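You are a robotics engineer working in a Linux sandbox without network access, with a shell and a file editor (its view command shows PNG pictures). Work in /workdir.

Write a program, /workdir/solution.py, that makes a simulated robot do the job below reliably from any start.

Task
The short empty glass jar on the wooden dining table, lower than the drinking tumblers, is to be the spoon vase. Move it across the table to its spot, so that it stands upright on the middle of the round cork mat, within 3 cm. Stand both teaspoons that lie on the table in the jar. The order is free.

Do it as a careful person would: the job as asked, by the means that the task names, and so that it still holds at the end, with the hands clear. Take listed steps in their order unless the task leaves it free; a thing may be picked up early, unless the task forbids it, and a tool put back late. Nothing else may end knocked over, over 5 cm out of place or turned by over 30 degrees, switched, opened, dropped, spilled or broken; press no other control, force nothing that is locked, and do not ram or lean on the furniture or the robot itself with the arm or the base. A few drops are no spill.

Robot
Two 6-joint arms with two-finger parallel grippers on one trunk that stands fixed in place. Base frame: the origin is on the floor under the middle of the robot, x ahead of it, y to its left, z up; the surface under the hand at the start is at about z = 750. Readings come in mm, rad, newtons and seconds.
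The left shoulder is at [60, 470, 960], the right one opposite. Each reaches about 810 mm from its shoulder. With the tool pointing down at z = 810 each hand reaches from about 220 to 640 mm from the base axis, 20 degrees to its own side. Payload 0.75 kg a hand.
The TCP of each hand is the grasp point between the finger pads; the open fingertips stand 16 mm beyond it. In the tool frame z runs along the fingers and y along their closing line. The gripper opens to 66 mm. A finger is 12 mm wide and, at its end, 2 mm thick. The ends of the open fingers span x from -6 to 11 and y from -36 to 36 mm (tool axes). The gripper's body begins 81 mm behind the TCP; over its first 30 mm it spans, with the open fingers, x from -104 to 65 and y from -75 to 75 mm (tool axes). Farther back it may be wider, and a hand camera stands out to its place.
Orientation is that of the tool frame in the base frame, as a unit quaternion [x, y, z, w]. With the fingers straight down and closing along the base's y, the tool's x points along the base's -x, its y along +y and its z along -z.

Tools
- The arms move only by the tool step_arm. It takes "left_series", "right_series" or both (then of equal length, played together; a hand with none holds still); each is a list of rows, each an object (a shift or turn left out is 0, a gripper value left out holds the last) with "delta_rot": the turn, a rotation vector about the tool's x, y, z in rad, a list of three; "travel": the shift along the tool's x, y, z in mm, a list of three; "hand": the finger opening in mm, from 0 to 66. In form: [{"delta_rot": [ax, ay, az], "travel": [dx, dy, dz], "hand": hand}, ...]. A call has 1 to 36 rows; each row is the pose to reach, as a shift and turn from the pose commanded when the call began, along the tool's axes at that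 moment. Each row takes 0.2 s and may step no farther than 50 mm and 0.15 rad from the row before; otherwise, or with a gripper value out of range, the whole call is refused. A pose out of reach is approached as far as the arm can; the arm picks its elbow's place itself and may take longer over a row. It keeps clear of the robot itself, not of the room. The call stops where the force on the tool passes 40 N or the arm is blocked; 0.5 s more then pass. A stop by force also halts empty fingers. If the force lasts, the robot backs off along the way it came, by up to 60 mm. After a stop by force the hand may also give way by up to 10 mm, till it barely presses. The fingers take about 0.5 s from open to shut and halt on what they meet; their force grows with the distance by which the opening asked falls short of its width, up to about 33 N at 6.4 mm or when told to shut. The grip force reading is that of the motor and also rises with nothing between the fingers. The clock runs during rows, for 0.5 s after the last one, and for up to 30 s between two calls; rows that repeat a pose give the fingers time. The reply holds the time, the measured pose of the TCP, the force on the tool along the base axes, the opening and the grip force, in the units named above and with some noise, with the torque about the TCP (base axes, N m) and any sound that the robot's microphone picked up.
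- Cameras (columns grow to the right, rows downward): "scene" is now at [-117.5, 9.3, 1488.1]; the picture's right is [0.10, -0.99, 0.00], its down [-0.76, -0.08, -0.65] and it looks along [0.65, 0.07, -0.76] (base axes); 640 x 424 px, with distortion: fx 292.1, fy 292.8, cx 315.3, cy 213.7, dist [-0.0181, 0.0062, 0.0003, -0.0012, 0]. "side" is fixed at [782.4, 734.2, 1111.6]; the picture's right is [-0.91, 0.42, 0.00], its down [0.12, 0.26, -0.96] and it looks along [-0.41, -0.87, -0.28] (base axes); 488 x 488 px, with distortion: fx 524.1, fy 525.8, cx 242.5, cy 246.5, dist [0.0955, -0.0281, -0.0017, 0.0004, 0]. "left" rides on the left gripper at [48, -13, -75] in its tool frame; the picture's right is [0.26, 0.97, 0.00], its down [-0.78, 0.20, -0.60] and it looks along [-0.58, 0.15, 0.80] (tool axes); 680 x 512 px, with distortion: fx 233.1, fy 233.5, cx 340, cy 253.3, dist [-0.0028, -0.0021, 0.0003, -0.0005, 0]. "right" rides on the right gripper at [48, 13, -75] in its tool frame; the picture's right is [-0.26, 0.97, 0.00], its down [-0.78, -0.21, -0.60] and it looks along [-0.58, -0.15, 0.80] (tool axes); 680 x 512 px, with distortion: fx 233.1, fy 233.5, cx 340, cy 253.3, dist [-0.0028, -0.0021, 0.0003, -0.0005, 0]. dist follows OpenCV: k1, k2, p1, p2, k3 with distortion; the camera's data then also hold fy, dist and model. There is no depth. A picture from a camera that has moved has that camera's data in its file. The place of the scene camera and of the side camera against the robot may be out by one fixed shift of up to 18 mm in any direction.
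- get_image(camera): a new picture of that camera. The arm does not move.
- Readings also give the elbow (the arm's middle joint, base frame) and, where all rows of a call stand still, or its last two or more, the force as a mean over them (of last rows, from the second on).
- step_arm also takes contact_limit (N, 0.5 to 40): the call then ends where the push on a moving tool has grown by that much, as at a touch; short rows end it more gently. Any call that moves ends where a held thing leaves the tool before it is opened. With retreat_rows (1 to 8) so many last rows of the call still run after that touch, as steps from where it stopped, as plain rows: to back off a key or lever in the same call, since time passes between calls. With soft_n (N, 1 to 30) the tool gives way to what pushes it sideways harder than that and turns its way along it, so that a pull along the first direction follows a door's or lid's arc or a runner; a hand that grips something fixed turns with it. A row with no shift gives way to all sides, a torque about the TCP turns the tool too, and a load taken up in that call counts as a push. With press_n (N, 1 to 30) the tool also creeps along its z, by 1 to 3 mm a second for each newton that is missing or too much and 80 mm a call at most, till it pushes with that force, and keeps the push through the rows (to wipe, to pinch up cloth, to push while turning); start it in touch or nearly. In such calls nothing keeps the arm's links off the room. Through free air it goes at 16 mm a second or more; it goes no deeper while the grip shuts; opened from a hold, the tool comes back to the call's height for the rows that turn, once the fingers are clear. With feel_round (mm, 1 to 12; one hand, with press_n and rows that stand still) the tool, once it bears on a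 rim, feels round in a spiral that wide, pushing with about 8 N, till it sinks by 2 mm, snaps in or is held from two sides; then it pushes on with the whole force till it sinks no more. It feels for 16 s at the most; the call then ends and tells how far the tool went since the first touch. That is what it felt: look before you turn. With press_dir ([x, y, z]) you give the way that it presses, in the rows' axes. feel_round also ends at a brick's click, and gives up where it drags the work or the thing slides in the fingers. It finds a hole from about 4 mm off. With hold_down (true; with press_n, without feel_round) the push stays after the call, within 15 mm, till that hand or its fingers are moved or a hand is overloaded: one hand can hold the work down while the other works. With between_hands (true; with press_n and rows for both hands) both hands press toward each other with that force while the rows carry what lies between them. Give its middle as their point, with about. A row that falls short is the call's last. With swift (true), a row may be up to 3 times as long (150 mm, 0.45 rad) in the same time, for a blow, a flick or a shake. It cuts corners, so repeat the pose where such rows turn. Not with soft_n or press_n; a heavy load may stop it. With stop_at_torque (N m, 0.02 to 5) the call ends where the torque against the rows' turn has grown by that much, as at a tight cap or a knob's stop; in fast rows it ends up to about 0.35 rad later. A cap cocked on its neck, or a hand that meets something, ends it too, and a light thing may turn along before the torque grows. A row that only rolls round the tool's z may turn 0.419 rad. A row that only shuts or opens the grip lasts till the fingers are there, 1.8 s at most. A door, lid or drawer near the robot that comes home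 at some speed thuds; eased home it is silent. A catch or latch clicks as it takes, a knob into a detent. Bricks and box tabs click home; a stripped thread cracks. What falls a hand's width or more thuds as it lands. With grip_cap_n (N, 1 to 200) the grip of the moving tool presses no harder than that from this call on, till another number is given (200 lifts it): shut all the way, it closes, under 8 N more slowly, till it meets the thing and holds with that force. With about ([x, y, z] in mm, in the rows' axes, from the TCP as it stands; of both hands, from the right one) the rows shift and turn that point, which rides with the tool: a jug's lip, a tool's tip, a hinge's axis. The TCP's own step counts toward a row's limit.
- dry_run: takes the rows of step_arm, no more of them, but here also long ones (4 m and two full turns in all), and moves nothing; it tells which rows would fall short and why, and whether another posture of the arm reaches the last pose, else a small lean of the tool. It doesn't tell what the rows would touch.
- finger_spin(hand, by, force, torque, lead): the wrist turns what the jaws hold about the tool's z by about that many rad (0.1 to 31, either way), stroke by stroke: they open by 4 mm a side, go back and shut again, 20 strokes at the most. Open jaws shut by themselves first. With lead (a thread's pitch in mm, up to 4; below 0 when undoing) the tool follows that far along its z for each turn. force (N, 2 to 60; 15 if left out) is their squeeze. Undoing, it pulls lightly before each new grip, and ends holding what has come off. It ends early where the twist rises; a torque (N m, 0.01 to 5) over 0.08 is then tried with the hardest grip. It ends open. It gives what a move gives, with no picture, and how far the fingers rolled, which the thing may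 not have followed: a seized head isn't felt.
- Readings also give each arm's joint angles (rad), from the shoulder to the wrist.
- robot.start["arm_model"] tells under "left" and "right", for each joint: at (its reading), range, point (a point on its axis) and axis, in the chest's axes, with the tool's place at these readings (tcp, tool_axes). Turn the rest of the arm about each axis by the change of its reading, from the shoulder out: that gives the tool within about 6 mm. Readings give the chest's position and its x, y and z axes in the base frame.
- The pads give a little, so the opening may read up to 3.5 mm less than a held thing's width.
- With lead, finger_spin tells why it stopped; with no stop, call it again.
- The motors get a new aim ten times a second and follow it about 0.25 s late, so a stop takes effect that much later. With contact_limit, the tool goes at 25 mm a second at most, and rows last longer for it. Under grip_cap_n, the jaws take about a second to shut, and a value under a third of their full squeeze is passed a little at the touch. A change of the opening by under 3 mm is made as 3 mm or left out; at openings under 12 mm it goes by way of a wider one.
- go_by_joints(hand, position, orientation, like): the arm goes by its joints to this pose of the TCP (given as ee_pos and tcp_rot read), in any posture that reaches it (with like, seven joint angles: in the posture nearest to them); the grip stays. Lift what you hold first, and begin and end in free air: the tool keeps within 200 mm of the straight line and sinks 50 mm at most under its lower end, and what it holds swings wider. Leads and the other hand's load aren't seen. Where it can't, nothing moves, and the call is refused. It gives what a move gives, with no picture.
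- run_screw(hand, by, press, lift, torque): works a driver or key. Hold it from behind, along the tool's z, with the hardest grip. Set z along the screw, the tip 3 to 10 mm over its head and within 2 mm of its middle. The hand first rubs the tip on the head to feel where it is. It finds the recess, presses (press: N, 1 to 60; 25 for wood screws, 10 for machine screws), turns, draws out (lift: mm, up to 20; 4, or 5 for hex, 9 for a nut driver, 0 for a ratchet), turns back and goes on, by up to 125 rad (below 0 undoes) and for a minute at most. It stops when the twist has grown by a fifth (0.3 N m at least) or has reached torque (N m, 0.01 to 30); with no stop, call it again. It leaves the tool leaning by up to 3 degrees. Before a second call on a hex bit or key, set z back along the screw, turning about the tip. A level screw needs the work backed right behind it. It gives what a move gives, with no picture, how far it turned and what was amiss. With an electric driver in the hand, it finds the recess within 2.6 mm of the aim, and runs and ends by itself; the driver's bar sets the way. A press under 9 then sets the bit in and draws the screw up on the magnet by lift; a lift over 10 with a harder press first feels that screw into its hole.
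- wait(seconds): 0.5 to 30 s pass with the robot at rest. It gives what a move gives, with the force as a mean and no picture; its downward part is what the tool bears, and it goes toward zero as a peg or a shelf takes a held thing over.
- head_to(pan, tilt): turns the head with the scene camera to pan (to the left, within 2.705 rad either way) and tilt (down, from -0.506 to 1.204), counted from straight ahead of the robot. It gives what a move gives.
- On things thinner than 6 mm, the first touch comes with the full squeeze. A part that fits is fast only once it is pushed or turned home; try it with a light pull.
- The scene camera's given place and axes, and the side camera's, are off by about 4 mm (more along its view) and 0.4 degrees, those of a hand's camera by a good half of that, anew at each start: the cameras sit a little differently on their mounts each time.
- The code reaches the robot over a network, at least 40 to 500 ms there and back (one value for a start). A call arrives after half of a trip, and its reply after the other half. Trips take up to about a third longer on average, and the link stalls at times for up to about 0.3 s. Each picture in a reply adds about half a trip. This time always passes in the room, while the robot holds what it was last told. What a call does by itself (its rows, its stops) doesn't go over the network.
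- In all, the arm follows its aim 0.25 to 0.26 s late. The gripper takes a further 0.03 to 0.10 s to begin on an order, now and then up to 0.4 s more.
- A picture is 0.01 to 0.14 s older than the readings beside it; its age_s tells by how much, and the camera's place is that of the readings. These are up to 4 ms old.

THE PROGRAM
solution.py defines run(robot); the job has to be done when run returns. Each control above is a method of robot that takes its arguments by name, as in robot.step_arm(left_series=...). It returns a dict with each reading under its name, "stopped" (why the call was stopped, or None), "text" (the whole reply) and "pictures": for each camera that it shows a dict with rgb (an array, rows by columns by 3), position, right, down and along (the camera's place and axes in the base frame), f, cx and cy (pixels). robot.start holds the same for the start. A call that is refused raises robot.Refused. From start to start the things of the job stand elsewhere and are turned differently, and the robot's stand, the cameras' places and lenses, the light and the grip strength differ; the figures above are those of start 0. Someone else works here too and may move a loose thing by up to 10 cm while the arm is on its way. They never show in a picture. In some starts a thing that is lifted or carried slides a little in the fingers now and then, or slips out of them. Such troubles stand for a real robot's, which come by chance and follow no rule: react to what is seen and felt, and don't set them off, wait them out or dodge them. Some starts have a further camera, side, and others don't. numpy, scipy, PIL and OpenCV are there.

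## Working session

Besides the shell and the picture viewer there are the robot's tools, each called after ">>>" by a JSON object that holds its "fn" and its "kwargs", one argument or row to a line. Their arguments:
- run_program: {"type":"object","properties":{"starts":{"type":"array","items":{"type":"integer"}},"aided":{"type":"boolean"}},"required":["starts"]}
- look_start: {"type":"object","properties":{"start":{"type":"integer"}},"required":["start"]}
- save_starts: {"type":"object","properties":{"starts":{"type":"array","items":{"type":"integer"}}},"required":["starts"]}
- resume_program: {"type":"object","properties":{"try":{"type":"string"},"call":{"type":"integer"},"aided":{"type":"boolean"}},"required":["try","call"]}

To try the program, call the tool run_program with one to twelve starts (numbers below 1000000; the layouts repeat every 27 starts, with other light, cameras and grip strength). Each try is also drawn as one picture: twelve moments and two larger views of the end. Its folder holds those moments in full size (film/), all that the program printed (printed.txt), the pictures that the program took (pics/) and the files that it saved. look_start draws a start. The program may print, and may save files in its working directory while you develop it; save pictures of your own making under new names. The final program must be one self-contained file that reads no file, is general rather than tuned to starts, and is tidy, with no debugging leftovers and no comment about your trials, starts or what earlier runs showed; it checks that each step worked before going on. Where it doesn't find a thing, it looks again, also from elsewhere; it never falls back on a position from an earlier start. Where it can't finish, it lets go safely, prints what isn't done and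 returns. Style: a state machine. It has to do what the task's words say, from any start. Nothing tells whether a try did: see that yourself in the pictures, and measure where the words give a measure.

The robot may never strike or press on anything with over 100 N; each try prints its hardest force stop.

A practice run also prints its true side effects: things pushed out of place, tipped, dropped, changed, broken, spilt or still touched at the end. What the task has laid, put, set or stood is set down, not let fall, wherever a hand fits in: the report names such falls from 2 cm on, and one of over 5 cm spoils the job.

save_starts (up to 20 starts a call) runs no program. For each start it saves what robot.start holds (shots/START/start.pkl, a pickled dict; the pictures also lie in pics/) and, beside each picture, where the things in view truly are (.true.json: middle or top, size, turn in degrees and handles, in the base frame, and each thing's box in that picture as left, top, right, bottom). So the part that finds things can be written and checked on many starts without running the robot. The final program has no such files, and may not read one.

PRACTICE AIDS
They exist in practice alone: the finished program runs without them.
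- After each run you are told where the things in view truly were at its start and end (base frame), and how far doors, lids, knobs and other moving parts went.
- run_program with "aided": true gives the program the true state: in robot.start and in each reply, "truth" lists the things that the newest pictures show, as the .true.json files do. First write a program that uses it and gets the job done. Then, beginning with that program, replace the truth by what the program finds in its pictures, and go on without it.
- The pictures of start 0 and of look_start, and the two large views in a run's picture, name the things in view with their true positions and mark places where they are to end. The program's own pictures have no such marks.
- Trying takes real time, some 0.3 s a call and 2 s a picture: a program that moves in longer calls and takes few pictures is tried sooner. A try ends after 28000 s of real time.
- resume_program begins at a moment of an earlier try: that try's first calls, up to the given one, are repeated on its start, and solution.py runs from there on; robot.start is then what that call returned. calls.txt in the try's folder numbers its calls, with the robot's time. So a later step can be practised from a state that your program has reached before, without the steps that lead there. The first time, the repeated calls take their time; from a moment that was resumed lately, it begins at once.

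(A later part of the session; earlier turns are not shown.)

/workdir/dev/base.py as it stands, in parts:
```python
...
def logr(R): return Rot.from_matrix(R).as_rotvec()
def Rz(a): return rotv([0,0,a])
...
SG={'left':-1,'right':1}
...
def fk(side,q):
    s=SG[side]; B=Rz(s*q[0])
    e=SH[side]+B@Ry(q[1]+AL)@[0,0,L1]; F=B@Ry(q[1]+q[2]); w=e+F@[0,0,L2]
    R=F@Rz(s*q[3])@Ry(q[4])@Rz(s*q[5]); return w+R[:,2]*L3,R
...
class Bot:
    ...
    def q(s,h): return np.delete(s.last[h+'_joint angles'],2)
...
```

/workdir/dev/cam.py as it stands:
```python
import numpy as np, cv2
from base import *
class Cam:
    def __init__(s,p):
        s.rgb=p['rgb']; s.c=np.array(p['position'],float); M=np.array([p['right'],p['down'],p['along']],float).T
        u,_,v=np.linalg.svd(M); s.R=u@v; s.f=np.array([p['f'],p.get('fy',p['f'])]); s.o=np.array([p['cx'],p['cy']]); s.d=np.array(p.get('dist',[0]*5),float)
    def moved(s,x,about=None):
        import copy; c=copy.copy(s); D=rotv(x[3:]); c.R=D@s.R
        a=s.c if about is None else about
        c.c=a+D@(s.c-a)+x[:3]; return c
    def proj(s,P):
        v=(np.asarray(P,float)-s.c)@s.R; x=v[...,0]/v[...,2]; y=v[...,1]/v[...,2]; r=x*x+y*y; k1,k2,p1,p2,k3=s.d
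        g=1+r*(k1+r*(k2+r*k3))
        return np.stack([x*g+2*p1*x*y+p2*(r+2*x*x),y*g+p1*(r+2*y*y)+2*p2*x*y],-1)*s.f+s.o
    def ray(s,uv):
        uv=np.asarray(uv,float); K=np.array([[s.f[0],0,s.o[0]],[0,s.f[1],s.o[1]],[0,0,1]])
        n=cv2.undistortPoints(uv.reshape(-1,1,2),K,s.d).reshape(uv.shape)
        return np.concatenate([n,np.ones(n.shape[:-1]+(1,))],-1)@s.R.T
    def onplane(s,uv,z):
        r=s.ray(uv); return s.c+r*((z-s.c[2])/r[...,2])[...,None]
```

>>> {"fn": "run_program", "kwargs": {
  "starts": [3,4,16,22],
  "aided": true
}}

```text
start 3: the program ran to its end; ended at 85 s after 55 calls; force stops 0; side effects: none; picture: runs/004_start3/film.png
truly, at the start (base frame, mm): empty jelly jar middle [375.0, -340.0, 794.0], turned 89.0 degrees; cork trivet middle [415.0, -65.0, 756.0], turned 106.0 degrees; teaspoon middle [364.0, 140.0, 753.0], turned -35.0 degrees; teaspoon middle [367.0, -190.0, 753.0], turned 180.0 degrees; pepper shaker middle [567.0, -210.0, 792.0], turned 90.0 degrees; salt shaker middle [567.0, -270.0, 792.0], turned 90.0 degrees
truly, at the end (base frame, mm): empty jelly jar middle [375.0, -340.0, 794.0], turned 89.0 degrees; cork trivet middle [415.0, -65.0, 756.0], turned 106.0 degrees; teaspoon middle [364.0, 140.0, 753.0], turned -35.0 degrees; teaspoon middle [367.0, -190.0, 753.0], turned 180.0 degrees; napkin middle [410.0, -550.0, 752.0], its own corners [[486.0, -627.0, 751.0], [487.0, -620.0, 752.0], [481.0, -622.0, 753.0], [480.0, -623.0, 754.0]], 26% lying open; fork middle [550.0, -530.0, 752.0], turned 90.0 degrees
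60.6] err [ -1.8  -3.4 -14.7] [-1.6  1.4 -0. ] F [-1.1, -0.9, -4.3] w 65.9 0.1 None
t=27.4 right cmd [ 322.2 -170.8  927.7] err [ -1.8  -0.8 -12. ] [-1.6  1.2  0.5] F [9.8, 10.2, -2.5] w 65.9 0.0 None
t=30.2 right cmd [ 384.3 -202.3  927.7] err [-4.5 -2.2 -5.8] [-0.6  0.6 -0.1] F [-13.0, -5.1, -0.5] w 65.9 0.1 None
t=34.1 right cmd [ 282.9 -113.4  927.7] err [-1.1 -4.1 -5.4] [-0.8  0.5 -0.1] F [-3.4, -12.9, 0.1] w 65.9 0.1 None
t=36.9 right cmd [ 374.6 -111.1  896.5] err [-4.6 -3.4 -6.5] [-1.1  1.  -0.2] F [-8.4, -8.6, 1.8] w 65.9 0.0 None
skip mat 300 0 1.0 0
t=39.1 right cmd [ 346.7 -208.5  933.6] err [ -0.8   1.3 -12.4] [-0.9  1.   0.3] F [10.8, 10.3, -2.8] w 65.9 0.1 None
t=41.4 right cmd [ 304.9 -368.9 1034. ] err [ 2.2  2.1 -4.7] [-0.3  0.8  0.4] F [9.7, 5.6, 3.6] w 65.9 0.1 None
t=43.6 right cmd [ 307.1 -368.   950.4] err [-1.1  0.1 -4.4] [-0.4  1.4  0. ] F [10.1, 5.4, 2.1] w 65.9 0.0 None
t=45.6 right cmd [ 335.1 -356.5  910.6] err [-1.8  0.6  0.6] [-0.   0.4  0.2] F [-0.5, 0.2, 6.4] w 65.9 0.0 None
t=48.0 right cmd [ 256.1 -389.1  909.5] err [-0.3  0.6 -2.4] [-0.4  1.   0.2] F [10.5, 4.7, 1.8] w 65.9 0.1 None
t=51.3 right cmd [ 304.6 -447.6  909.5] err [-4.1  2.2 -2.7] [-0.2  0.9 -0.1] F [-6.6, 7.1, 1.4] w 65.9 0.2 None
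t=54.6 right cmd [ 250. -660. 1000.] err [ -1.2   2.8 -10.8] [1.5 1.3 0.3] F [2.3, -1.0, -9.3] w 65.9 0.1 None
skip mat 300 0 0 0
t=57.6 left cmd [368.7   4.7 961.6] err [-1.4  4.9 -8. ] [1.2 0.7 0.2] F [-9.5, 15.9, -1.1] w 65.9 0.0 None
t=60.3 left cmd [364.8   5.2 960.6] err [ 0.7  1.2 -8.4] [0.7 0.7 0.7] F [2.6, -2.9, 3.5] w 65.9 0.0 None
t=63.0 left cmd [365.1   8.9 959.3] err [ -0.9  -0.3 -13.3] [1.3 0.7 0.1] F [1.8, -3.0, -0.4] w 65.9 0.1 None
t=67.9 left cmd [369.8   8.5 960.6] err [ -2.4   2.3 -12.8] [ 1.4  0.8 -0.3] F [-8.7, 12.8, -3.8] w 65.9 0.2 None
t=70.7 left cmd [337.2  52.3 927.7] err [ -0.9   2.2 -20.4] [2.  1.8 0.2] F [8.9, -14.0, -4.5] w 65.9 0.1 None
t=73.3 left cmd [290.5   0.6 927.7] err [-0.1  4.  -7.2] [ 0.8  0.4 -0.1] F [-3.4, 14.9, 0.5] w 65.9 0.0 None
t=76.8 left cmd [402.9  75.2 927.7] err [-4.5  1.9 -7.5] [ 1.1  0.8 -0.2] F [-12.4, 9.4, 0.6] w 65.9 0.0 None
t=79.5 left cmd [381.1 -13.9 896.5] err [-1.5  5.1 -8.1] [1.  1.  0.2] F [-8.1, 14.7, 1.8] w 65.9 0.0 None
skip mat 300 0 1.0 0
t=81.6 left cmd [345.4 160.2 933.6] err [ -0.1  -1.8 -15.3] [ 1.2  1.2 -0. ] F [11.1, -12.2, -3.0] w 65.9 0.2 None
t=85.1 left cmd [ 250.  660. 1000.] err [ 1.9  0.8 -6.9] [-0.8  1.1 -0.2] F [10.5, 8.5, 1.0] w 65.9 0.0 None

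start 4: the program ran to its end; ended at 68 s after 55 calls; force stops 0; side effects: none; picture: runs/004_start4/film.png
truly, at the start (base frame, mm): empty jelly jar middle [450.0, -380.0, 794.0], turned -89.0 degrees; cork trivet middle [476.0, -96.0, 756.0], turned 155.0 degrees; teaspoon middle [430.0, 165.0, 753.0], turned 56.0 degrees; teaspoon middle [390.0, -240.0, 753.0], turned 180.0 degrees; salt shaker middle [590.0, -320.0, 792.0], turned 90.0 degrees; pepper shaker middle [590.0, -260.0, 792.0], turned 90.0 degrees; napkin middle [460.0, -600.0, 752.0], its own corners [[536.0, -677.0, 751.0], [537.0, -670.0, 752.0], [531.0, -672.0, 753.0], [530.0, -673.0, 754.0]], 26% lying open
truly, at the end (base frame, mm): empty jelly jar middle [450.0, -380.0, 794.0], turned -89.0 degrees; cork trivet middle [476.0, -96.0, 756.0], turned 155.0 degrees; teaspoon middle [430.0, 165.0, 753.0], turned 56.0 degrees; window stand middle [3310.0, 2450.0, 390.0], turned 0.0 degrees; teaspoon middle [390.0, -240.0, 753.0], turned 180.0 degrees; napkin middle [460.0, -600.0, 752.0], its own corners [[536.0, -677.0, 751.0], [537.0, -670.0, 752.0], [531.0, -672.0, 753.0], [530.0, -673.0, 754.0]], 26% lying open; fork middle [600.0, -580.0, 752.0], turned 90.0 degrees
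  -3.5 -18. ] [-1.6  1.8 -0.5] F [-3.1, -3.2, -6.3] w 66.0 0.1 None
t=22.4 right cmd [ 371.4 -190.1  927.7] err [ -1.6  -0.2 -13.6] [-1.6  1.4  0.6] F [9.8, 10.6, -2.8] w 66.0 0.0 None
t=24.6 right cmd [ 429.3 -228.7  927.7] err [-5.1 -1.6 -6.1] [-0.7  1.   0. ] F [-14.5, -3.4, 0.1] w 66.0 0.1 None
t=27.9 right cmd [ 339.1 -128.4  927.7] err [ 0.3 -1.7 -5.1] [-0.8  0.5  0. ] F [3.0, 3.6, 3.8] w 66.0 0.0 None
t=30.1 right cmd [ 430.4 -137.   896.5] err [-5.3 -3.3 -7.2] [-1.   0.8  0.1] F [-11.1, -9.5, 1.3] w 66.0 0.0 None
skip mat 300 0 1.0 0
t=31.6 right cmd [ 367.5 -255.7  933.6] err [ -0.2   2.4 -12. ] [-0.7  1.   0.2] F [11.5, 9.3, -2.0] w 66.0 0.1 None
t=33.1 right cmd [ 376.1 -397.  1034. ] err [ 2.4  1.9 -8.9] [-0.4  1.4  0.4] F [11.3, 3.7, 1.3] w 66.0 0.0 None
t=34.8 right cmd [ 378.4 -396.5  950.4] err [-0.6  0.  -7.7] [-0.6  1.8  0.1] F [13.8, 2.0, 0.4] w 66.0 0.0 None
t=36.0 right cmd [ 407.9 -389.7  910.6] err [-6.1 -1.6 -4.2] [-0.5  1.3  0.1] F [-10.9, -3.8, 0.6] w 66.0 0.1 None
t=37.7 right cmd [ 324.7 -408.9  909.5] err [-0.3  0.6 -5.1] [-0.2  1.3  0.3] F [13.0, 3.5, -4.5] w 66.0 0.0 None
t=40.4 right cmd [ 362.9 -474.6  909.5] err [-4.2  2.2 -3.7] [-0.   0.8  0.2] F [-9.3, 6.9, 2.4] w 66.0 0.1 None
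t=43.0 right cmd [ 250. -660. 1000.] err [ -0.6   2.9 -11. ] [1.6 1.4 0.7] F [1.0, -0.2, -10.0] w 66.0 0.1 None
skip mat 300 0 0 0
t=45.8 left cmd [426.4 -28.6 961.6] err [-0.9  3.9 -9.3] [1.3 0.8 0.2] F [-12.3, 16.8, -2.4] w 66.0 0.0 None
t=47.9 left cmd [422.5 -28.3 960.6] err [  0.9   1.5 -11.6] [1.1 0.9 0.4] F [2.0, -2.2, 1.0] w 66.0 0.0 None
t=50.0 left cmd [422.6 -24.6 959.3] err [ -2.1   0.7 -24.9] [ 1.9  1.3 -0.1] F [10.7, -16.5, 1.1] w 66.0 0.0 None
t=54.4 left cmd [427.3 -24.7 960.6] err [ -2.6   1.2 -16.4] [ 1.5  1.1 -0.3] F [-3.6, 4.1, -1.1] w 66.0 0.1 None
t=56.5 left cmd [392.7  17.4 927.7] err [  0.    2.6 -26. ] [1.9 1.9 0.6] F [12.5, -15.0, -4.6] w 66.0 0.0 None
t=58.5 left cmd [348.5 -36.4 927.7] err [-1.1  4.2 -8.7] [ 0.7  0.7 -0.2] F [-5.2, 18.1, 0.3] w 66.0 0.0 None
t=61.2 left cmd [457.2  43.5 927.7] err [ -2.3   0.7 -10.2] [ 1.1  0.9 -0.2] F [-1.9, 0.0, 0.4] w 66.0 0.1 None
t=63.1 left cmd [439.7 -46.6 896.5] err [-1.4  4.1 -9.5] [ 0.8  0.8 -0.1] F [-14.5, 20.6, -0.8] w 66.0 0.0 None
skip mat 300 0 1.0 0
t=64.9 left cmd [408.8 182.4 933.6] err [ -0.7  -0.6 -18. ] [ 1.1  1.5 -0.2] F [12.8, -11.7, -3.8] w 66.0 0.0 None
t=67.6 left cmd [ 250.  660. 1000.] err [ 2.2  0.2 -7.6] [-1.1  1.1 -0.2] F [11.1, 9.9, 1.5] w 66.0 0.0 None

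start 16: the program ran to its end; ended at 62 s after 53 calls; force stops 0; side effects: none; picture: runs/004_start16/film.png
truly, at the start (base frame, mm): empty jelly jar middle [427.0, -299.0, 794.0], turned -17.0 degrees; cork trivet middle [440.0, 33.0, 756.0], turned -23.0 degrees; teaspoon middle [490.0, 223.0, 753.0], turned -84.0 degrees; teaspoon middle [472.0, -174.0, 753.0], turned 171.0 degrees; pepper shaker middle [602.0, -210.0, 792.0], turned 90.0 degrees
truly, at the end (base frame, mm): empty jelly jar middle [405.0, -228.0, 794.0], turned -14.0 degrees; cork trivet middle [440.0, 33.0, 756.0], turned -23.0 degrees; teaspoon middle [490.0, 223.0, 753.0], turned -84.0 degrees; window stand middle [3309.0, 2501.0, 390.0], turned 0.0 degrees; teaspoon middle [472.0, -174.0, 753.0], turned 171.0 degrees; napkin middle [460.0, -550.0, 752.0], its own corners [[536.0, -627.0, 751.0], [537.0, -620.0, 752.0], [532.0, -622.0, 753.0], [530.0, -623.0, 754.0]], 26% lying open; fork middle [600.0, -530.0, 752.0], turned 90.0 degrees
  960.6] err [ -2.   -2.3 -11. ] [-1.1  1.  -0.1] F [-8.8, -11.9, -4.2] w 66.0 0.1 None
t=19.8 right cmd [355.2 -79.3 927.7] err [ -1.9  -1.4 -19.6] [-2.1  1.6  0.3] F [10.4, 12.7, -3.5] w 66.0 0.0 None
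t=21.7 right cmd [ 419.4 -106.2  927.7] err [-3.7 -2.4 -6.8] [-0.9  0.4  0.1] F [-13.0, -8.2, 0.9] w 66.0 0.1 None
t=24.6 right cmd [311.7 -24.9 927.7] err [ 0.3 -1.5 -6.6] [-0.9  0.3 -0.2] F [2.1, 5.0, 2.5] w 66.0 0.1 None
t=26.5 right cmd [403.  -16.  896.5] err [-3.9 -4.2 -7.8] [-1.2  0.9  0. ] F [-10.0, -13.0, 1.8] w 66.0 0.0 None
skip mat 300 0 1.0 0
t=27.8 right cmd [ 449.7 -190.   933.6] err [ -0.9   1.7 -20.3] [-1.   1.5  0.1] F [15.5, 10.4, -2.6] w 66.0 0.1 None
t=29.4 right cmd [ 358.3 -331.  1034. ] err [ 2.6  2.4 -8.3] [-0.5  1.3  0.1] F [12.1, 5.9, 2.0] w 66.0 0.1 None
t=31.0 right cmd [ 360.4 -330.   950.4] err [-0.9  0.1 -8.9] [-0.7  1.5  0.3] F [12.8, 7.1, -0.2] w 66.0 0.0 None
t=32.1 right cmd [ 387.9 -317.2  910.6] err [-5.2 -2.7 -3.6] [-0.4  0.7  0.1] F [-10.3, -5.0, 1.4] w 66.0 0.1 None
t=33.8 right cmd [ 310.4 -353.3  909.5] err [-0.7  0.4 -5.8] [-0.9  1.3  0.1] F [12.1, 6.9, -4.3] w 66.0 0.1 None
t=36.4 right cmd [ 361.5 -409.6  909.5] err [-4.6  1.  -3.6] [-0.3  0.7  0.3] F [-10.2, 4.4, 2.5] w 66.0 0.1 None
t=38.8 right cmd [ 250. -660. 1000.] err [ -0.2   2.4 -11.2] [1.6 1.6 0.5] F [1.1, -0.6, -9.3] w 66.0 0.0 None
skip mat 300 0 0 0
t=41.4 left cmd [385.1  96.2 961.6] err [-1.8  5.  -7.3] [ 1.2  0.8 -0.3] F [-9.5, 12.5, -1.2] w 66.0 0.2 None
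t=43.4 left cmd [381.1  96.1 960.6] err [ 0.9  1.2 -6.1] [0.6 0.5 0.1] F [4.6, -5.0, 4.9] w 66.0 0.0 None
t=45.4 left cmd [381.   99.8 959.3] err [ -1.3   0.  -10.2] [1.  1.  0.1] F [3.6, -5.0, -0.1] w 66.0 0.1 None
t=49.5 left cmd [385.7 100.1 960.6] err [ -3.2   2.4 -10.5] [ 1.2  0.8 -0.6] F [-4.3, 3.2, -1.7] w 66.0 0.0 None
t=51.5 left cmd [347.7 139.2 927.7] err [ -1.2   0.7 -14.4] [1.4 1.4 0.1] F [9.4, -12.5, -2.6] w 66.0 0.1 None
t=53.5 left cmd [308.1  81.9 927.7] err [-1.4  4.6 -6.8] [ 0.6  0.8 -0.1] F [-3.7, 13.5, 0.3] w 66.0 0.1 None
t=56.6 left cmd [409.9 170.5 927.7] err [-5.2  1.  -6.7] [ 0.8  0.7 -0.2] F [-10.7, 4.5, 2.6] w 66.0 0.1 None
t=58.5 left cmd [399.7  79.3 896.5] err [-2.9  5.6 -7.7] [1.2 1.1 0.1] F [-9.7, 12.5, 0.7] w 66.0 0.1 None
skip mat 300 0 1.0 0
t=60.0 left cmd [466.2 236.7 933.6] err [ -4.7   0.9 -23.5] [ 1.6  2.4 -0.5] F [-2.2, 0.0, -9.1] w 66.0 0.1 None
t=62.4 left cmd [ 250.  660. 1000.] err [ 2.1  1.  -6.8] [-0.8  1.  -0.3] F [11.0, 8.4, 1.4] w 66.0 0.0 None

start 22: the program ran to its end; ended at 70 s after 55 calls; force stops 0; side effects: none; picture: runs/004_start22/film.png
truly, at the start (base frame, mm): empty jelly jar middle [396.0, -335.0, 794.0], turned -100.0 degrees; cork trivet middle [384.0, -31.0, 756.0], turned -45.0 degrees; teaspoon middle [503.0, 165.0, 753.0], turned 103.0 degrees; teaspoon middle [336.0, -267.0, 753.0], turned 2.0 degrees; salt shaker middle [546.0, -270.0, 792.0], turned 90.0 degrees; pepper shaker middle [546.0, -210.0, 792.0], turned 90.0 degrees; napkin middle [360.0, -550.0, 752.0], its own corners [[436.0, -627.0, 751.0], [437.0, -620.0, 752.0], [431.0, -622.0, 753.0], [430.0, -623.0, 754.0]], 26% lying open; fork middle [500.0, -530.0, 752.0], turned 90.0 degrees; supper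 plate middle [650.0, -530.0, 761.0], turned 90.0 degrees
truly, at the end (base frame, mm): empty jelly jar middle [432.0, -382.0, 794.0], turned -100.0 degrees; cork trivet middle [384.0, -31.0, 756.0], turned -45.0 degrees; teaspoon middle [503.0, 165.0, 753.0], turned 103.0 degrees; teaspoon middle [336.0, -267.0, 753.0], turned 2.0 degrees; napkin middle [360.0, -550.0, 752.0], its own corners [[436.0, -627.0, 751.0], [437.0, -620.0, 752.0], [431.0, -622.0, 753.0], [430.0, -623.0, 754.0]], 26% lying open; fork middle [500.0, -530.0, 752.0], turned 90.0 degrees
4 -98.6 960.6] err [ -1.8  -3.3 -16.5] [-1.7  1.3 -0.2] F [-1.2, -1.2, -5.4] w 66.1 0.1 None
t=22.9 right cmd [ 300.4 -144.2  927.7] err [ -1.3  -0.5 -12.4] [-1.7  0.9  0.3] F [8.3, 12.8, -3.5] w 66.1 0.0 None
t=25.2 right cmd [ 364.9 -170.4  927.7] err [-4.3 -2.7 -5.4] [-0.8  0.5  0.1] F [-13.6, -6.1, 0.1] w 66.1 0.1 None
t=28.5 right cmd [256.4 -90.3 927.7] err [ 0.6 -2.7 -4.9] [-0.7  0.6 -0.4] F [0.1, -1.3, 1.4] w 66.1 0.1 None
t=30.9 right cmd [347.6 -80.4 896.5] err [-4.8 -4.4 -7. ] [-1.   0.6  0. ] F [-10.3, -10.9, 2.7] w 66.1 0.1 None
skip mat 300 0 1.0 0
t=32.5 right cmd [ 313.9 -283.2  933.6] err [ 0.4  2.3 -8.1] [-0.7  0.8  0.4] F [10.8, 8.4, -1.8] w 66.1 0.0 None
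t=33.9 right cmd [ 325.7 -363.3 1034. ] err [ -1.2   0.3 -12.1] [-0.8  2.2  0.2] F [0.3, 1.2, -9.7] w 66.1 0.1 None
t=35.6 right cmd [ 327.8 -362.4  950.4] err [-0.4 -0.  -5.8] [-0.6  1.2  0. ] F [12.0, 5.5, 0.9] w 66.1 0.1 None
t=37.0 right cmd [ 355.9 -351.1  910.6] err [-3.2 -1.4 -1.1] [-0.2  0.4  0.1] F [-3.9, -1.4, 4.1] w 66.1 0.1 None
t=38.7 right cmd [ 276.7 -382.9  909.5] err [-0.2 -0.6 -3.2] [-0.5  1.2 -0.2] F [12.0, 4.8, -0.4] w 66.1 0.1 None
t=41.5 right cmd [ 324.6 -441.9  909.5] err [-4.6  2.  -3.4] [-0.2  0.7 -0. ] F [-8.7, 7.1, 2.1] w 66.1 0.1 None
t=44.2 right cmd [ 250. -660. 1000.] err [ -1.3   3.  -11.5] [1.6 1.2 0.2] F [1.3, 0.5, -8.6] w 66.1 0.1 None
skip mat 300 0 0 0
t=47.1 left cmd [338.6  39.3 961.6] err [-2.1  5.1 -7.8] [1.  0.8 0.3] F [-9.0, 14.9, -1.4] w 66.1 0.1 None
t=49.3 left cmd [334.6  39.8 960.6] err [-0.   2.1 -6.6] [1.  0.4 0.3] F [-1.3, 2.2, 2.1] w 66.1 0.1 None
t=51.5 left cmd [335.   43.5 959.3] err [ -1.5   0.  -10.3] [1.1 0.8 0.2] F [4.5, -10.9, 3.2] w 66.1 0.1 None
t=55.8 left cmd [339.7  43.1 960.6] err [ -3.3   2.1 -10. ] [ 1.3  0.8 -0.2] F [-7.6, 11.5, -4.3] w 66.1 0.2 None
t=58.0 left cmd [307.6  87.2 927.7] err [ -0.1   1.5 -15. ] [1.6 1.5 0.7] F [8.6, -13.0, -3.3] w 66.1 0.0 None
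t=60.2 left cmd [260.3  36.1 927.7] err [ 0.   4.9 -6.9] [1.  0.4 0.1] F [-2.5, 14.4, -0.8] w 66.1 0.1 None
t=63.4 left cmd [373.6 109.3 927.7] err [-1.4  0.2 -6.2] [ 0.7  0.5 -0. ] F [2.1, -1.5, 2.9] w 66.1 0.1 None
t=65.6 left cmd [350.7  20.5 896.5] err [-2.4  6.2 -8. ] [ 1.1  0.7 -0.1] F [-8.0, 14.3, 1.2] w 66.1 0.0 None
skip mat 300 0 1.0 0
t=67.3 left cmd [480.4 180.5 933.6] err [-3.7  1.4 -7.9] [ 0.6  0.8 -0.2] F [-16.1, 10.1, -3.4] w 66.1 0.0 None
t=70.0 left cmd [ 250.  660. 1000.] err [ 2.7  0.7 -6.5] [-1.   0.8 -0. ] F [10.7, 8.0, 1.9] w 66.1 0.0 None
```

```bash
cd /workdir; cat > /tmp/t.py <<'E'
import sys; sys.path.insert(0,'dev')
from base import *
for s in(16,22):
    L=pickle.load(open(f'runs/004_start{s}/log.pkl','rb')); prev=None
    for e in L:
        r=e['reply']; j=[t['centre'] for t in r.get('truth',[]) if 'jar' in t['name']]
        if j and j!=prev: print(s,e['name'],e['tag'],r.get('t',e.get('state',{}).get('t')),j,e['cmd']['right'][0].round()); prev=j
E
python3 /tmp/t.py
python3 -c "
import cv2,numpy as np,pickle
L=pickle.load(open('runs/004_start4/log.pkl','rb'))
im=[list(e['reply']['pictures'].values())[0]['rgb'][...,::-1] for e in L if e['name']=='get_image' and e['tag']!='survey']
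print(len(im))
im=[cv2.resize(im[i],(453,341),interpolation=cv2.INTER_AREA) for i in (0,1,2,3,5,6,9,10,12,13,14,19)]
cv2.imwrite('v/a.jpg',np.vstack([np.hstack(im[i:i+4]) for i in (0,4,8)]),[1,90])
"
```

```text
16 start  0.0 [[427.0, -299.0, 794.0]] [ 292. -200. 1110.]
16 go_by_joints  33.8 [[404.0, -229.0, 794.0]] [ 310. -353.  909.]
16 get_image jar 33.8 [[405.0, -228.0, 794.0]] [ 310. -353.  909.]
22 start  0.0 [[396.0, -335.0, 794.0]] [ 411. -348. 1066.]
22 go_by_joints  37.0 [[397.0, -337.0, 794.0]] [ 356. -351.  911.]
22 get_image jar 37.0 [[425.0, -373.0, 794.0]] [ 356. -351.  911.]
22 go_by_joints  38.7 [[432.0, -382.0, 794.0]] [ 277. -383.  909.]
24
```

View /workdir/v/a.jpg

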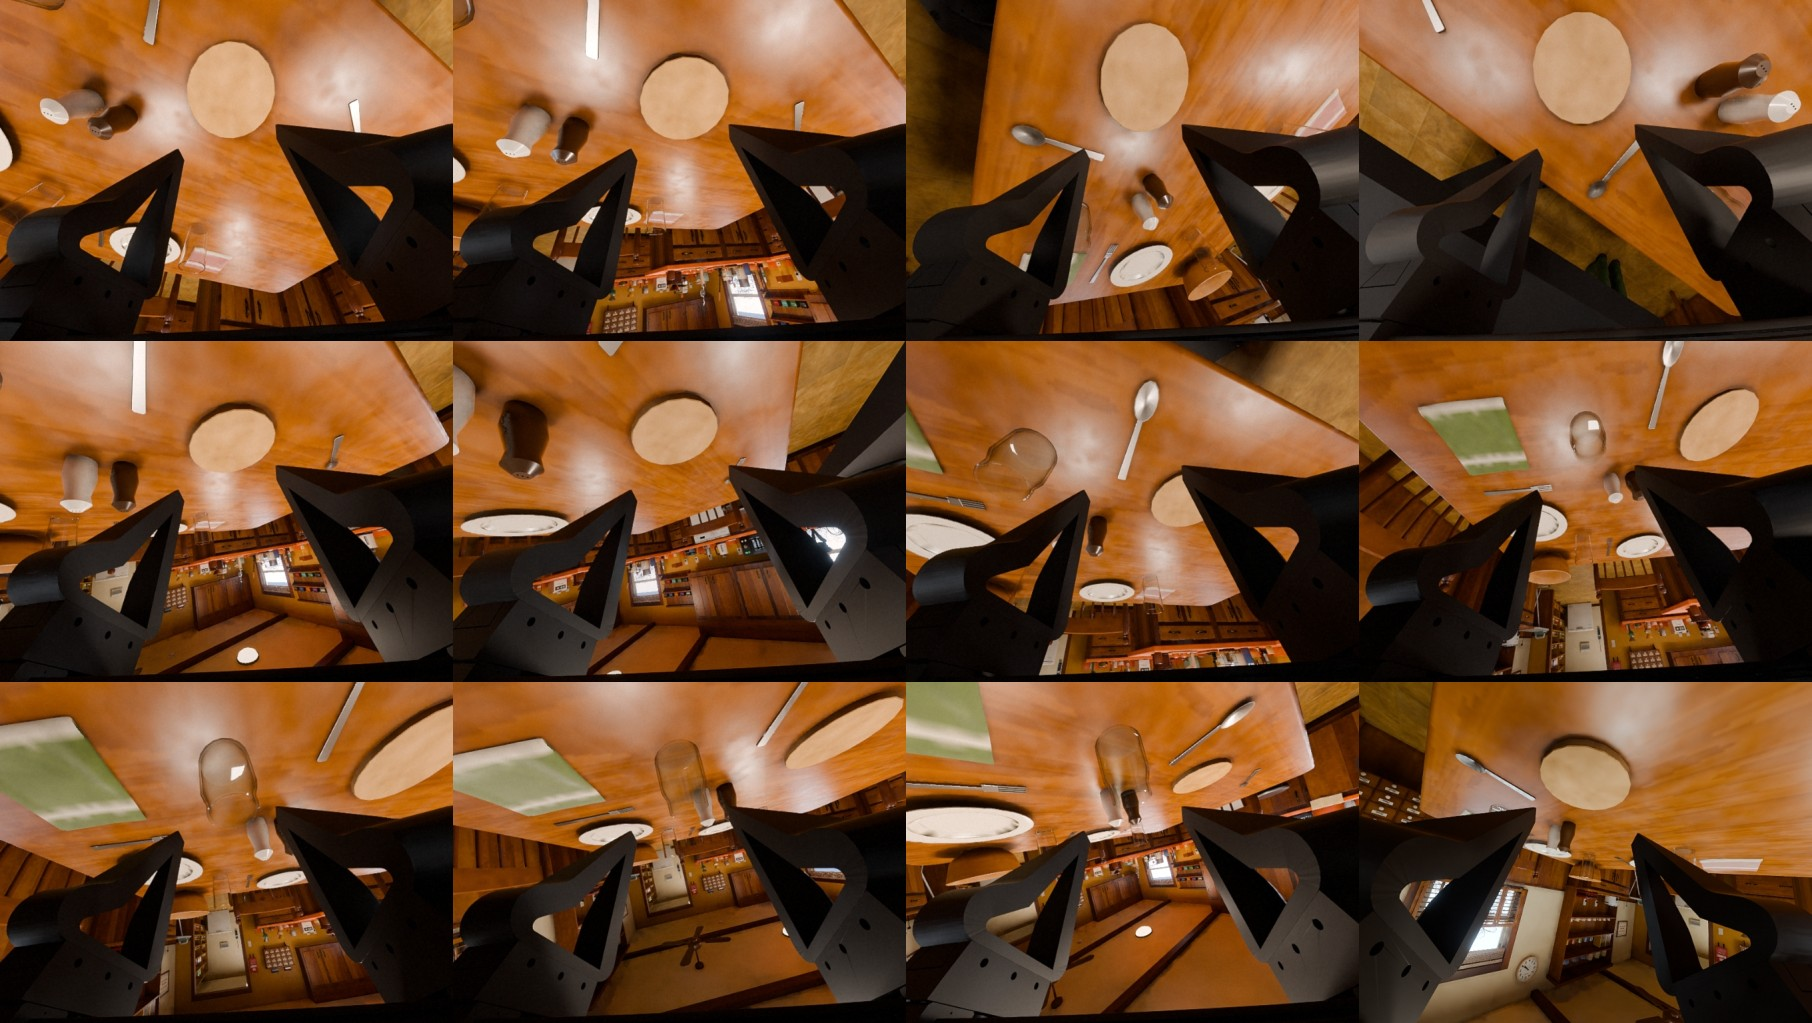

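```bash
cd /workdir; cat > dev/fit0.py <<'E'
from cam import *
from scipy.optimize import least_squares
def samp(img,uv):
    sh=uv.shape[:-1]; m=uv.reshape(sh[0],-1,2).astype(np.float32)
    return cv2.remap(img,m[...,0],m[...,1],cv2.INTER_LINEAR,borderMode=cv2.BORDER_REPLICATE).reshape(sh+img.shape[2:])
def circle(c,r,n=60):
    a=np.linspace(0,2*np.pi,n,endpoint=False); e=np.c_[np.cos(a),np.sin(a),0*a]; return np.array(c)+r*e,np.c_[-e[:,1],e[:,0],0*a]
def spoon(c,yaw,P=(6.8,3.2,30,21,14.5,3,6.5)):
    w0,w1,xn,a,bb,zh,zb=P; x=np.linspace(-68,xn-3,14); w=w0+(w1-w0)*(x+72)/(xn+72); t=np.linspace(-2.5,2.5,16)
    p=np.vstack([np.c_[x,-w,0*x+zh],np.c_[x,w,0*x+zh],np.c_[72-a+a*np.cos(t),bb*np.sin(t),0*t+zb],[[-72,y,zh] for y in(-3,0,3)]])
    T=np.vstack([[[1,0,0]]*14,[[-1,0,0]]*14,np.c_[-a*np.sin(t),bb*np.cos(t),0*t]/20,[[0,-1,0]]*3]); R=Rz(np.radians(yaw))
    return p@R.T+[c[0],c[1],750],T@R.T
def normals(cam,P,T):
    u=cam.proj(P); t=cam.proj(P+T*0.5)-u; t/=np.linalg.norm(t,axis=-1,keepdims=True); return u,np.stack([-t[...,1],t[...,0]],-1)
def lab(rgb): return cv2.cvtColor(cv2.GaussianBlur(rgb.astype(np.float32)/255,(0,0),0.8),cv2.COLOR_RGB2Lab)
def fingermask(L):
    m=(cv2.GaussianBlur(L[...,0],(0,0),1.5)<22)&(np.hypot(L[...,1],L[...,2])<14); m=cv2.morphologyEx(m.astype(np.uint8),cv2.MORPH_OPEN,np.ones((5,5)))
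    n,l,st,_=cv2.connectedComponentsWithStats(m); m=(st[l,4]>8000)&(l>0)
    return cv2.dilate(m.astype(np.uint8),np.ones((11,11))).astype(np.float32)
def search(L,F,cam,P,T,reach):
    u,n=normals(cam,P,T); o=np.arange(-reach-1,reach+1.01,0.5); pr=samp(L,u[:,None]+n[:,None]*o[:,None])
    g=np.linalg.norm(pr[:,4:]-pr[:,:-4],axis=-1); o=o[2:-2]
    k=np.argmax(g*np.exp(-.5*(o/reach)**2),1); i=np.arange(len(u)); kk=np.clip(k,1,len(o)-2)
    a,b_,c=g[i,kk-1],g[i,kk],g[i,kk+1]; d=o[kk]+0.5*np.clip(0.5*(a-c)/np.minimum(a-2*b_+c,-1e-6),-1,1)
    ok=(u[:,0]>4)&(u[:,0]<675)&(u[:,1]>4)&(u[:,1]<507)&(samp(F,u[:,None])[:,0]<.1)&(b_>4)&((P-cam.c)@cam.R[:,2]>30)
    return u+n*d[:,None],n,ok
def truepose(pic,truth,tcp):
    cam=Cam(pic); L=lab(pic['rgb']); F=fingermask(L); parts=[]
    for t in truth:
        if 'triv' in t['name']: parts.append(circle(np.r_[t['centre'][:2],762],74.5))
        if 'spoon' in t['name']: parts.append(spoon(t['centre'],t['yaw']))
    P=np.vstack([p[0] for p in parts]); T=np.vstack([p[1] for p in parts])
    G=np.sqrt((cv2.Sobel(L,-1,1,0)**2+cv2.Sobel(L,-1,0,1)**2).sum(-1))/8; G=cv2.GaussianBlur(np.minimum(G,4)*(1-F),(0,0),2); G[[0,-1]]=0;G[:,[0,-1]]=0
    S=np.array([1,1,1,.01745,.01745,.01745]); rng=np.random.default_rng(0); best=(-1,0)
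    X=rng.normal(size=(6000,6))*[6,6,6,3,3,3]
    for it in range(3):
        sc=np.array([samp(G,cam.moved(x*S,tcp).proj(P)[None])[0].sum() for x in X]); o=np.argsort(-sc)[:10]
        X=np.vstack([X[o],np.repeat(X[o],100,0)+rng.normal(size=(1000,6))*[2,2,2,.6,.6,.6]/(it+1)])
    x=X[0]
    for reach in(6,4,3,2,2):
        m,n,ok=search(L,F,cam.moved(x*S,tcp),P,T,reach)
        r=least_squares(lambda x:np.r_[((cam.moved(x*S,tcp).proj(P)-m)*n).sum(1)[ok],x/[30,30,30,10,10,10]],x,loss='soft_l1',f_scale=.5); x=r.x
    sd=np.sqrt(np.diag(np.linalg.inv(r.jac.T@r.jac)))*.7
    return x,sd,np.sqrt(np.mean(r.fun**2)),ok.sum(),cam.moved(x*S,tcp),P
E
cat > /tmp/t.py <<'E'
import sys; sys.path.insert(0,'dev')
from fit0 import *
out=[]
for s in(3,4,16,22):
    L=pickle.load(open(f'runs/004_start{s}/log.pkl','rb')); truth=L[0]['reply']['truth']
    for i,e in enumerate(L):
        if e['name']!='get_image' or e['tag']=='survey': continue
        h,pic=list(e['reply']['pictures'].items())[0]; st=e['state']; tcp=np.array(st[h+'_ee_pos']); R=Rot.from_quat(st[h+'_tcp_rot']).as_matrix()
        x,sd,rms,n,c,P=truepose(pic,truth,tcp); q=np.delete(st[h+'_joint angles'],2)
        out.append(dict(s=s,i=i,h=h,q=q,x=x,sd=sd,rms=rms,n=n,tag=e['tag'],R=R,tcp=tcp))
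        B=Rz(SG[h]*q[0])
        if s in(4,16): print(s,h[0],e['tag'][:3],q.round(1),'d',(B.T@x[:3]).round(0),'w',(B.T@x[3:]).round(1),'sd',sd[:3].max().round(1),sd[3:].max().round(1),rms.round(1),n)
pickle.dump(out,open('dev/poses.pkl','wb'))
E
time python3 /tmp/t.py
```

```text
4 r mat [ 0.7  0.9  0.4 -0.   1.8 -0. ] d [-9.  1.  5.] w [-0.7  0.6 -2.2] sd 2.1 0.5 0.6 96
4 r mat [ 0.7  0.2  1.7  0.   0.8 -0. ] d [-7. -2.  1.] w [ 0.7  1.3 -2.4] sd 0.8 0.2 0.6 100
4 r mat [0.7 0.2 1.7 0.  0.8 1.5] d [-4. -2.  2.] w [ 1.3  1.2 -2.3] sd 1.5 0.4 0.5 99
4 r mat [0.7 0.2 1.7 0.  0.8 2.9] d [-2. -0.  3.] w [ 0.4  1.2 -2.4] sd 0.9 0.2 0.6 113
4 r mat [ 0.7  0.2  1.7 -0.   0.8 -1.5] d [-5. -4.  2.] w [ 0.7  1.2 -2.5] sd 1.1 0.3 0.6 135
4 r mat [ 0.7  0.   2.2  0.   0.2 -0. ] d [-6. -3. -1.] w [ 1.6  1.5 -2.1] sd 0.7 0.2 0.6 123
4 r mat [ 0.4  0.1  2.   0.9  0.7 -1.5] d [-3. -2.  4.] w [ 1.6  2.3 -1.4] sd 0.9 0.2 0.5 85
4 r mat [ 1.1  0.1  2.  -0.9  0.7  1.5] d [-6. -4. -1.] w [ 0.2 -0.2 -3. ] sd 0.5 0.2 0.9 142
4 r mat [ 0.7  0.3  1.8 -0.   0.5  0. ] d [-6. -3. -0.] w [ 1.   1.3 -2.5] sd 0.4 0.2 0.7 99
4 r spo [ 0.6  0.1  2.  -0.   0.9  0. ] d [-7. -1.  1.] w [ 0.3  0.9 -2.5] sd 2.1 0.8 0.5 79
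4 r jar [ 0.2 -0.3  2.  -0.   1.1 -0. ] d [-7. -0.  2.] w [ 0.9  1.2 -2.4] sd 2.4 0.3 0.5 99
4 r jar [ 0.2 -0.3  2.4 -0.   0.6 -0. ] d [-5. -1.  0.] w [ 1.3  1.6 -2.4] sd 1.8 0.3 0.6 89
4 r jar [ 0.2 -0.1  2.4 -0.   0.4  0. ] d [-6. -1.  0.] w [ 1.2  1.5 -2.5] sd 3.9 0.4 0.7 66
4 r jar [ 0.2 -0.5  2.9 -0.  -0.1  0. ] d [ 1. -7. -1.] w [ 1.6  1.8 -0.8] sd 3.1 0.5 0.6 81
4 r jar [-0.5 -0.1  2.5  1.2  1.  -2.3] d [-0.  0.  3.] w [ 1.8  1.9 -0.8] sd 1.4 0.2 0.6 154
4 l mat [ 0.9  0.7  0.9 -0.   1.2  0. ] d [ 4. -9.  6.] w [ 0.2 -0.7  0.2] sd 0.8 0.2 0.6 111
4 l mat [ 0.9  0.7  0.9 -0.   1.2 -1.5] d [ 3. -4.  4.] w [-0.7 -1.4 -0.3] sd 1.2 0.4 0.5 107
4 l mat [ 0.9  0.7  0.9 -0.   1.1 -2.9] d [ 7. -5.  6.] w [-0.2 -0.5 -0.2] sd 1.5 0.5 0.6 107
4 l mat [0.9 0.7 0.9 0.  1.1 1.5] d [ 1. -9.  2.] w [ 0.2 -2.2  0. ] sd 1.2 0.4 0.4 75
4 l mat [ 0.9  0.4  1.7 -0.   0.4  0. ] d [ 1. -6.  5.] w [ 0.1 -1.7  0.5] sd 0.8 0.2 0.4 109
4 l mat [ 1.2  0.5  1.4 -0.7  0.8  1.2] d [  5. -11.  -1.] w [-0.2 -1.2 -0.2] sd 0.7 0.1 0.7 118
4 l mat [ 0.7  0.5  1.4  0.7  0.8 -1.2] d [-0. -1.  4.] w [ 0.  -1.6  1.3] sd 0.9 0.2 0.5 108
4 l mat [ 0.9  0.8  1.   0.   0.9 -0. ] d [ 1. -6.  4.] w [-0.1 -1.6 -0. ] sd 0.6 0.2 0.5 104
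4 l spo [ 0.7  0.3  1.7  0.   1.  -0. ] d [ 1. -0.  2.] w [-1.8 -1.7 -0. ] sd 1.4 0.4 0.7 69
16 r mat [ 0.9  0.4  1.4  0.   1.  -0. ] d [-1. -6. -2.] w [ 1.8  1.3 -2.4] sd 1.0 0.3 0.6 126
16 r mat [0.9 0.4 1.4 0.  0.9 1.5] d [-3. -9. -3.] w [ 2.   1.4 -2.3] sd 1.6 0.5 0.6 110
16 r mat [0.9 0.4 1.4 0.  0.9 2.9] d [-7. -6. -5.] w [ 1.8  0.8 -2.6] sd 2.6 0.8 0.3 74
16 r mat [ 0.9  0.4  1.4 -0.   0.9 -1.5] d [-2. -1. -2.] w [ 1.1  1.7 -2.5] sd 1.7 0.5 0.5 84
16 r mat [ 0.9  0.2  2.   0.   0.3 -0. ] d [ 0. -6. -3.] w [ 2.2  1.4 -2.6] sd 0.5 0.2 0.8 131
16 r mat [ 0.6  0.3  1.8  0.8  0.7 -1.3] d [ 1. -1.  2.] w [ 1.9  2.3 -1.9] sd 0.9 0.3 0.5 107
16 r mat [ 1.2  0.3  1.8 -0.8  0.7  1.3] d [ -4. -11.  -2.] w [ 1.2  0.  -3.1] sd 0.6 0.2 0.6 154
16 r mat [ 0.9  0.5  1.5  0.   0.7 -0. ] d [-0. -6. -1.] w [ 1.8  1.7 -2.4] sd 0.6 0.3 0.5 94
16 r spo [0.6 0.4 1.6 0.  1.  0. ] d [ 1. -4. -2.] w [ 1.4  1.8 -2.6] sd 1.5 0.5 0.6 76
16 r jar [ 0.4 -0.3  2.   0.   1.1 -0. ] d [ 3. -3. -1.] w [ 1.6  1.7 -2.5] sd 2.7 0.4 0.5 85
16 r jar [ 0.4 -0.3  2.3  0.   0.6 -0. ] d [ 0. -3. -1.] w [ 1.8  1.6 -2.8] sd 1.4 0.2 0.6 124
16 r jar [ 0.4 -0.1  2.3  0.   0.4 -0. ] d [-18. -27.  31.] w [ 2.1  2.5 -1.6] sd 3.2 0.5 1.2 96
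16 r jar [ 0.4 -0.4  2.9  0.1 -0.1 -0.1] d [-2. -6.  0.] w [ 1.8  1.8 -3.4] sd 1.4 0.2 0.6 154
16 r jar [-0.3 -0.1  2.5  1.2  0.9 -2.3] d [3. 5. 4.] w [ 2.1  2.3 -1.5] sd 1.9 0.2 0.5 106
16 l mat [ 0.9  0.3  1.6 -0.   0.9 -0. ] d [-5. 13.  3.] w [-2.5  3.8  1.9] sd 1.4 0.4 0.7 122
16 l mat [ 0.9  0.3  1.6 -0.   0.9 -1.5] d [-4.  9.  4.] w [-1.5  4.   1.7] sd 1.3 0.4 0.4 87
16 l mat [ 0.9  0.3  1.7 -0.   0.8 -2.9] d [-7.  7.  1.] w [-1.3  3.4  2.1] sd 1.9 0.5 0.8 133
16 l mat [0.8 0.3 1.7 0.  0.9 1.5] d [-6. 12.  3.] w [-2.4  3.6  2. ] sd 1.9 0.5 0.5 107
16 l mat [ 0.9  0.1  2.2 -0.   0.2  0. ] d [-5. 10. -1.] w [-2.6  3.5  1.8] sd 0.7 0.2 0.6 119
16 l mat [ 1.2  0.2  2.  -0.9  0.7  1.5] d [-9. 18.  4.] w [-0.5  1.6  4.3] sd 0.6 0.2 0.7 154
16 l mat [ 0.5  0.2  2.   0.9  0.7 -1.5] d [-1.  2.  6.] w [-3.   2.5 -0.2] sd 0.9 0.2 0.8 129
16 l mat [ 0.9  0.4  1.7 -0.   0.6  0. ] d [-4. 11.  2.] w [-2.4  3.8  2.1] sd 0.7 0.3 0.7 103
16 l spo [ 0.5  0.3  1.6 -0.   1.  -0. ] d [-1.  8.  4.] w [-1.8  4.   2.1] sd 1.5 0.5 0.7 79
real	0m38.109s
user	0m38.037s
sys	0m0.428s
```

```bash
cd /workdir; sed -i 's/return x,sd,np.sqrt(np.mean(r.fun\*\*2)),ok.sum(),cam.moved(x\*S,tcp),P/return x,sd,np.sqrt(np.mean(r.fun**2)),ok.sum(),cam.moved(x*S,tcp),r.jac.T@r.jac/' dev/fit0.py
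sed -i 's/R=R,tcp=tcp))/R=R,tcp=tcp,H=P))/; /if s in(4,16)/d' /tmp/t.py; cp /tmp/t.py dev/mkposes.py; python3 dev/mkposes.py
cat > dev/errmodel.py <<'E'
from base import *
O=[o for o in pickle.load(open('dev/poses.pkl','rb')) if o['rms']<.85]
def jac(h,q):
    p,R=fk(h,q); J=np.zeros((6,6))
    for i in range(6):
        d=q.copy(); d[i]+=1e-5; p2,R2=fk(h,d); J[:3,i]=(p2-p)/1e-5*.01745; J[3:,i]=logr(R2@R.T)/1e-5
    return J
def cols(o,kind):
    J=jac(o['h'],o['q']); R=o['R']; Z=np.zeros((3,3)); C=[J]; sd=[2]*6
    C.append(np.vstack([R,Z])); sd+=[2.5]*3
    if 'r' in kind: C.append(np.vstack([Z,R])); sd+=[1]*3
    if 'b' in kind: C.append(np.vstack([np.eye(3),Z])); sd+=[4]*3
    if 'g' in kind: C.append(J[:,1:5]*(-J[2,1:5]/.01745/400)); sd+=[2]*4
    if 's' in kind: C.append(J*(o['q']-[.7,.3,1.7,0,.8,0])); sd+=[1]*6
    return np.hstack(C),np.array(sd)
for kind in('','r','b','g','s','gb','gs'):
  E=[]
  for s in(3,4,16,22):
    for h in('right','left'):
        D=[o for o in O if o['s']==s and o['h']==h]; A=0;bb=0
        for o in D:
            C,sd=cols(o,kind); W=np.linalg.inv(np.linalg.inv(o['H'])*2+np.diag([.5,.5,.5,.1,.1,.1])**2); o['W']=W; A=A+C.T@W@C; bb=bb+C.T@W@o['x']
        p=np.linalg.solve(A+np.diag(1/sd**2),bb)
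        e=np.array([o['x']-cols(o,kind)[0]@p for o in D]); chi=np.mean([a@o['W']@a for a,o in zip(e,D)])/6; E.append(np.r_[np.sqrt((e**2).mean(0)),chi])
        if kind in('','g'): print(kind,s,h[0],p.round(1),chi.round(2))
  print(kind,'mean',np.mean(E,0).round(2))
E
PYTHONPATH=dev python3 dev/errmodel.py
```

```text
 3 r [ 0.6  0.1  0.1 -2.  -0.5 -0.8 -1.6  0.3 -1.3] 0.96
 3 l [-0.7 -0.2 -0.3  1.   2.  -3.8  0.5  0.2 -2.7] 0.57
 4 r [-0.4  0.3 -0.5  0.3  1.6  1.9  2.4  0.4 -3.5] 0.3
 4 l [ 0.3  0.  -0.1  0.5 -1.3  0.2  1.5 -0.6 -3.1] 3.12
 16 r [-0.8  0.2 -0.3  1.   1.4  1.7 -2.4  0.1  1.6] 1.12
 16 l [-1.2  0.6 -1.3  1.1  3.7  0.7 -0.7 -0.2 -3.3] 1.7
 22 r [-0.3  0.4 -0.5 -0.1  1.3 -0.7  1.  -0.5 -1.8] 0.49
 22 l [-0.3 -1.3  1.2  3.  -2.1  0.7  0.   0.4 -1.8] 1.18
 mean [2.01 1.62 1.33 0.35 0.51 0.28 1.18]
r mean [1.81 1.53 1.3  0.32 0.46 0.23 1.09]
b mean [1.73 1.24 1.29 0.33 0.43 0.2  0.7 ]
g 3 r [ 0.6  0.3  0.  -2.  -0.6 -0.8 -1.6  0.3 -1.4 -0.2  0.1 -0.2 -0.6] 0.87
g 3 l [-0.7  0.2 -1.1  1.   2.  -3.8  0.5  0.2 -2.2 -0.4  0.9 -0.  -0.1] 0.54
g 4 r [-0.4  0.5 -0.8  0.3  1.7  2.   2.4  0.4 -3.7 -0.1  0.3  0.  -0.2] 0.28
g 4 l [ 0.3 -1.5  1.8  0.5 -1.3  0.2  1.6 -0.6 -3.   1.  -2.1  0.6  0.6] 2.79
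g 16 r [-0.9  0.8 -0.2  1.1  1.5  1.6 -2.5  0.1  0.6 -0.3 -0.3  0.4 -0.5] 0.94
g 16 l [-1.1  1.7 -3.4  1.1  3.9  0.7 -0.6 -0.1 -2.4 -1.   2.5  0.7 -0.9] 1.25
g 22 r [-0.3  0.5 -0.8 -0.   1.3 -0.7  1.  -0.5 -1.9 -0.1  0.3  0.4 -0.2] 0.47
g 22 l [-0.3 -2.3  3.2  3.  -2.2  0.7 -0.1  0.4 -2.8  1.  -2.4 -1.   0.2] 0.66
g mean [2.   1.58 1.32 0.34 0.51 0.27 0.97]
s mean [2.03 1.49 1.29 0.35 0.5  0.28 0.9 ]
gb mean [1.77 1.24 1.27 0.32 0.43 0.2  0.65]
gs mean [2.03 1.44 1.34 0.34 0.52 0.27 0.8 ]
```

```bash
cd /workdir; cat > /tmp/t.py <<'E'
import sys; sys.path.insert(0,'dev')
from cam import *
L=pickle.load(open('runs/003_start2/log.pkl','rb')); ims=[]
last=None
for e in L:
    r=e['reply']
    if 't' in r: last=r
    if e['name']=='get_image' and 'left' in r['pictures'] and last['t']>16:
        p=r['pictures']['left']; c=Cam(p); R=Rot.from_quat(last['left_tcp_rot']).as_matrix(); t=np.array(last['left_ee_pos']); w=last['left_grip_width']/2
        print(w,(R.T@(c.c-t)).round(2),(R.T@c.R).T.round(4).ravel())
        im=(255*(p['rgb'][150:330,230:470,::-1]/255.)**.5).astype(np.uint8); im=cv2.resize(im,None,fx=3,fy=3,interpolation=cv2.INTER_CUBIC)
        for s in(-1,1):
            for x in(-6,0,6):
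                u=(c.proj(t+R@[x,s*w,16])-[230,150]+.5)*3-.5; cv2.circle(im,tuple(u.round().astype(int)),2,(0,255,0),-1)
            u=(c.proj(t+R@[0,s*w,0])-[230,150]+.5)*3-.5; cv2.circle(im,tuple(u.round().astype(int)),2,(0,0,255),-1)
        ims.append(im)
cv2.imwrite('v/a.jpg',np.vstack([np.hstack(ims[:2]),np.hstack(ims[2:4])]),[1,90])
E
python3 /tmp/t.py
```

```text
32.95 [ 47.68 -12.25 -73.8 ] [ 0.256  0.967  0.001 -0.776  0.206 -0.596 -0.577  0.152  0.803]
20.0 [ 47.84 -12.07 -74.2 ] [ 0.256  0.967 -0.    -0.776  0.205 -0.597 -0.577  0.153  0.803]
10.0 [ 47.81 -12.41 -74.5 ] [ 0.257  0.966  0.    -0.776  0.207 -0.596 -0.576  0.153  0.803]
0.0 [ 47.79 -12.25 -74.41] [ 0.258  0.966 -0.001 -0.776  0.206 -0.596 -0.576  0.154  0.803]
```

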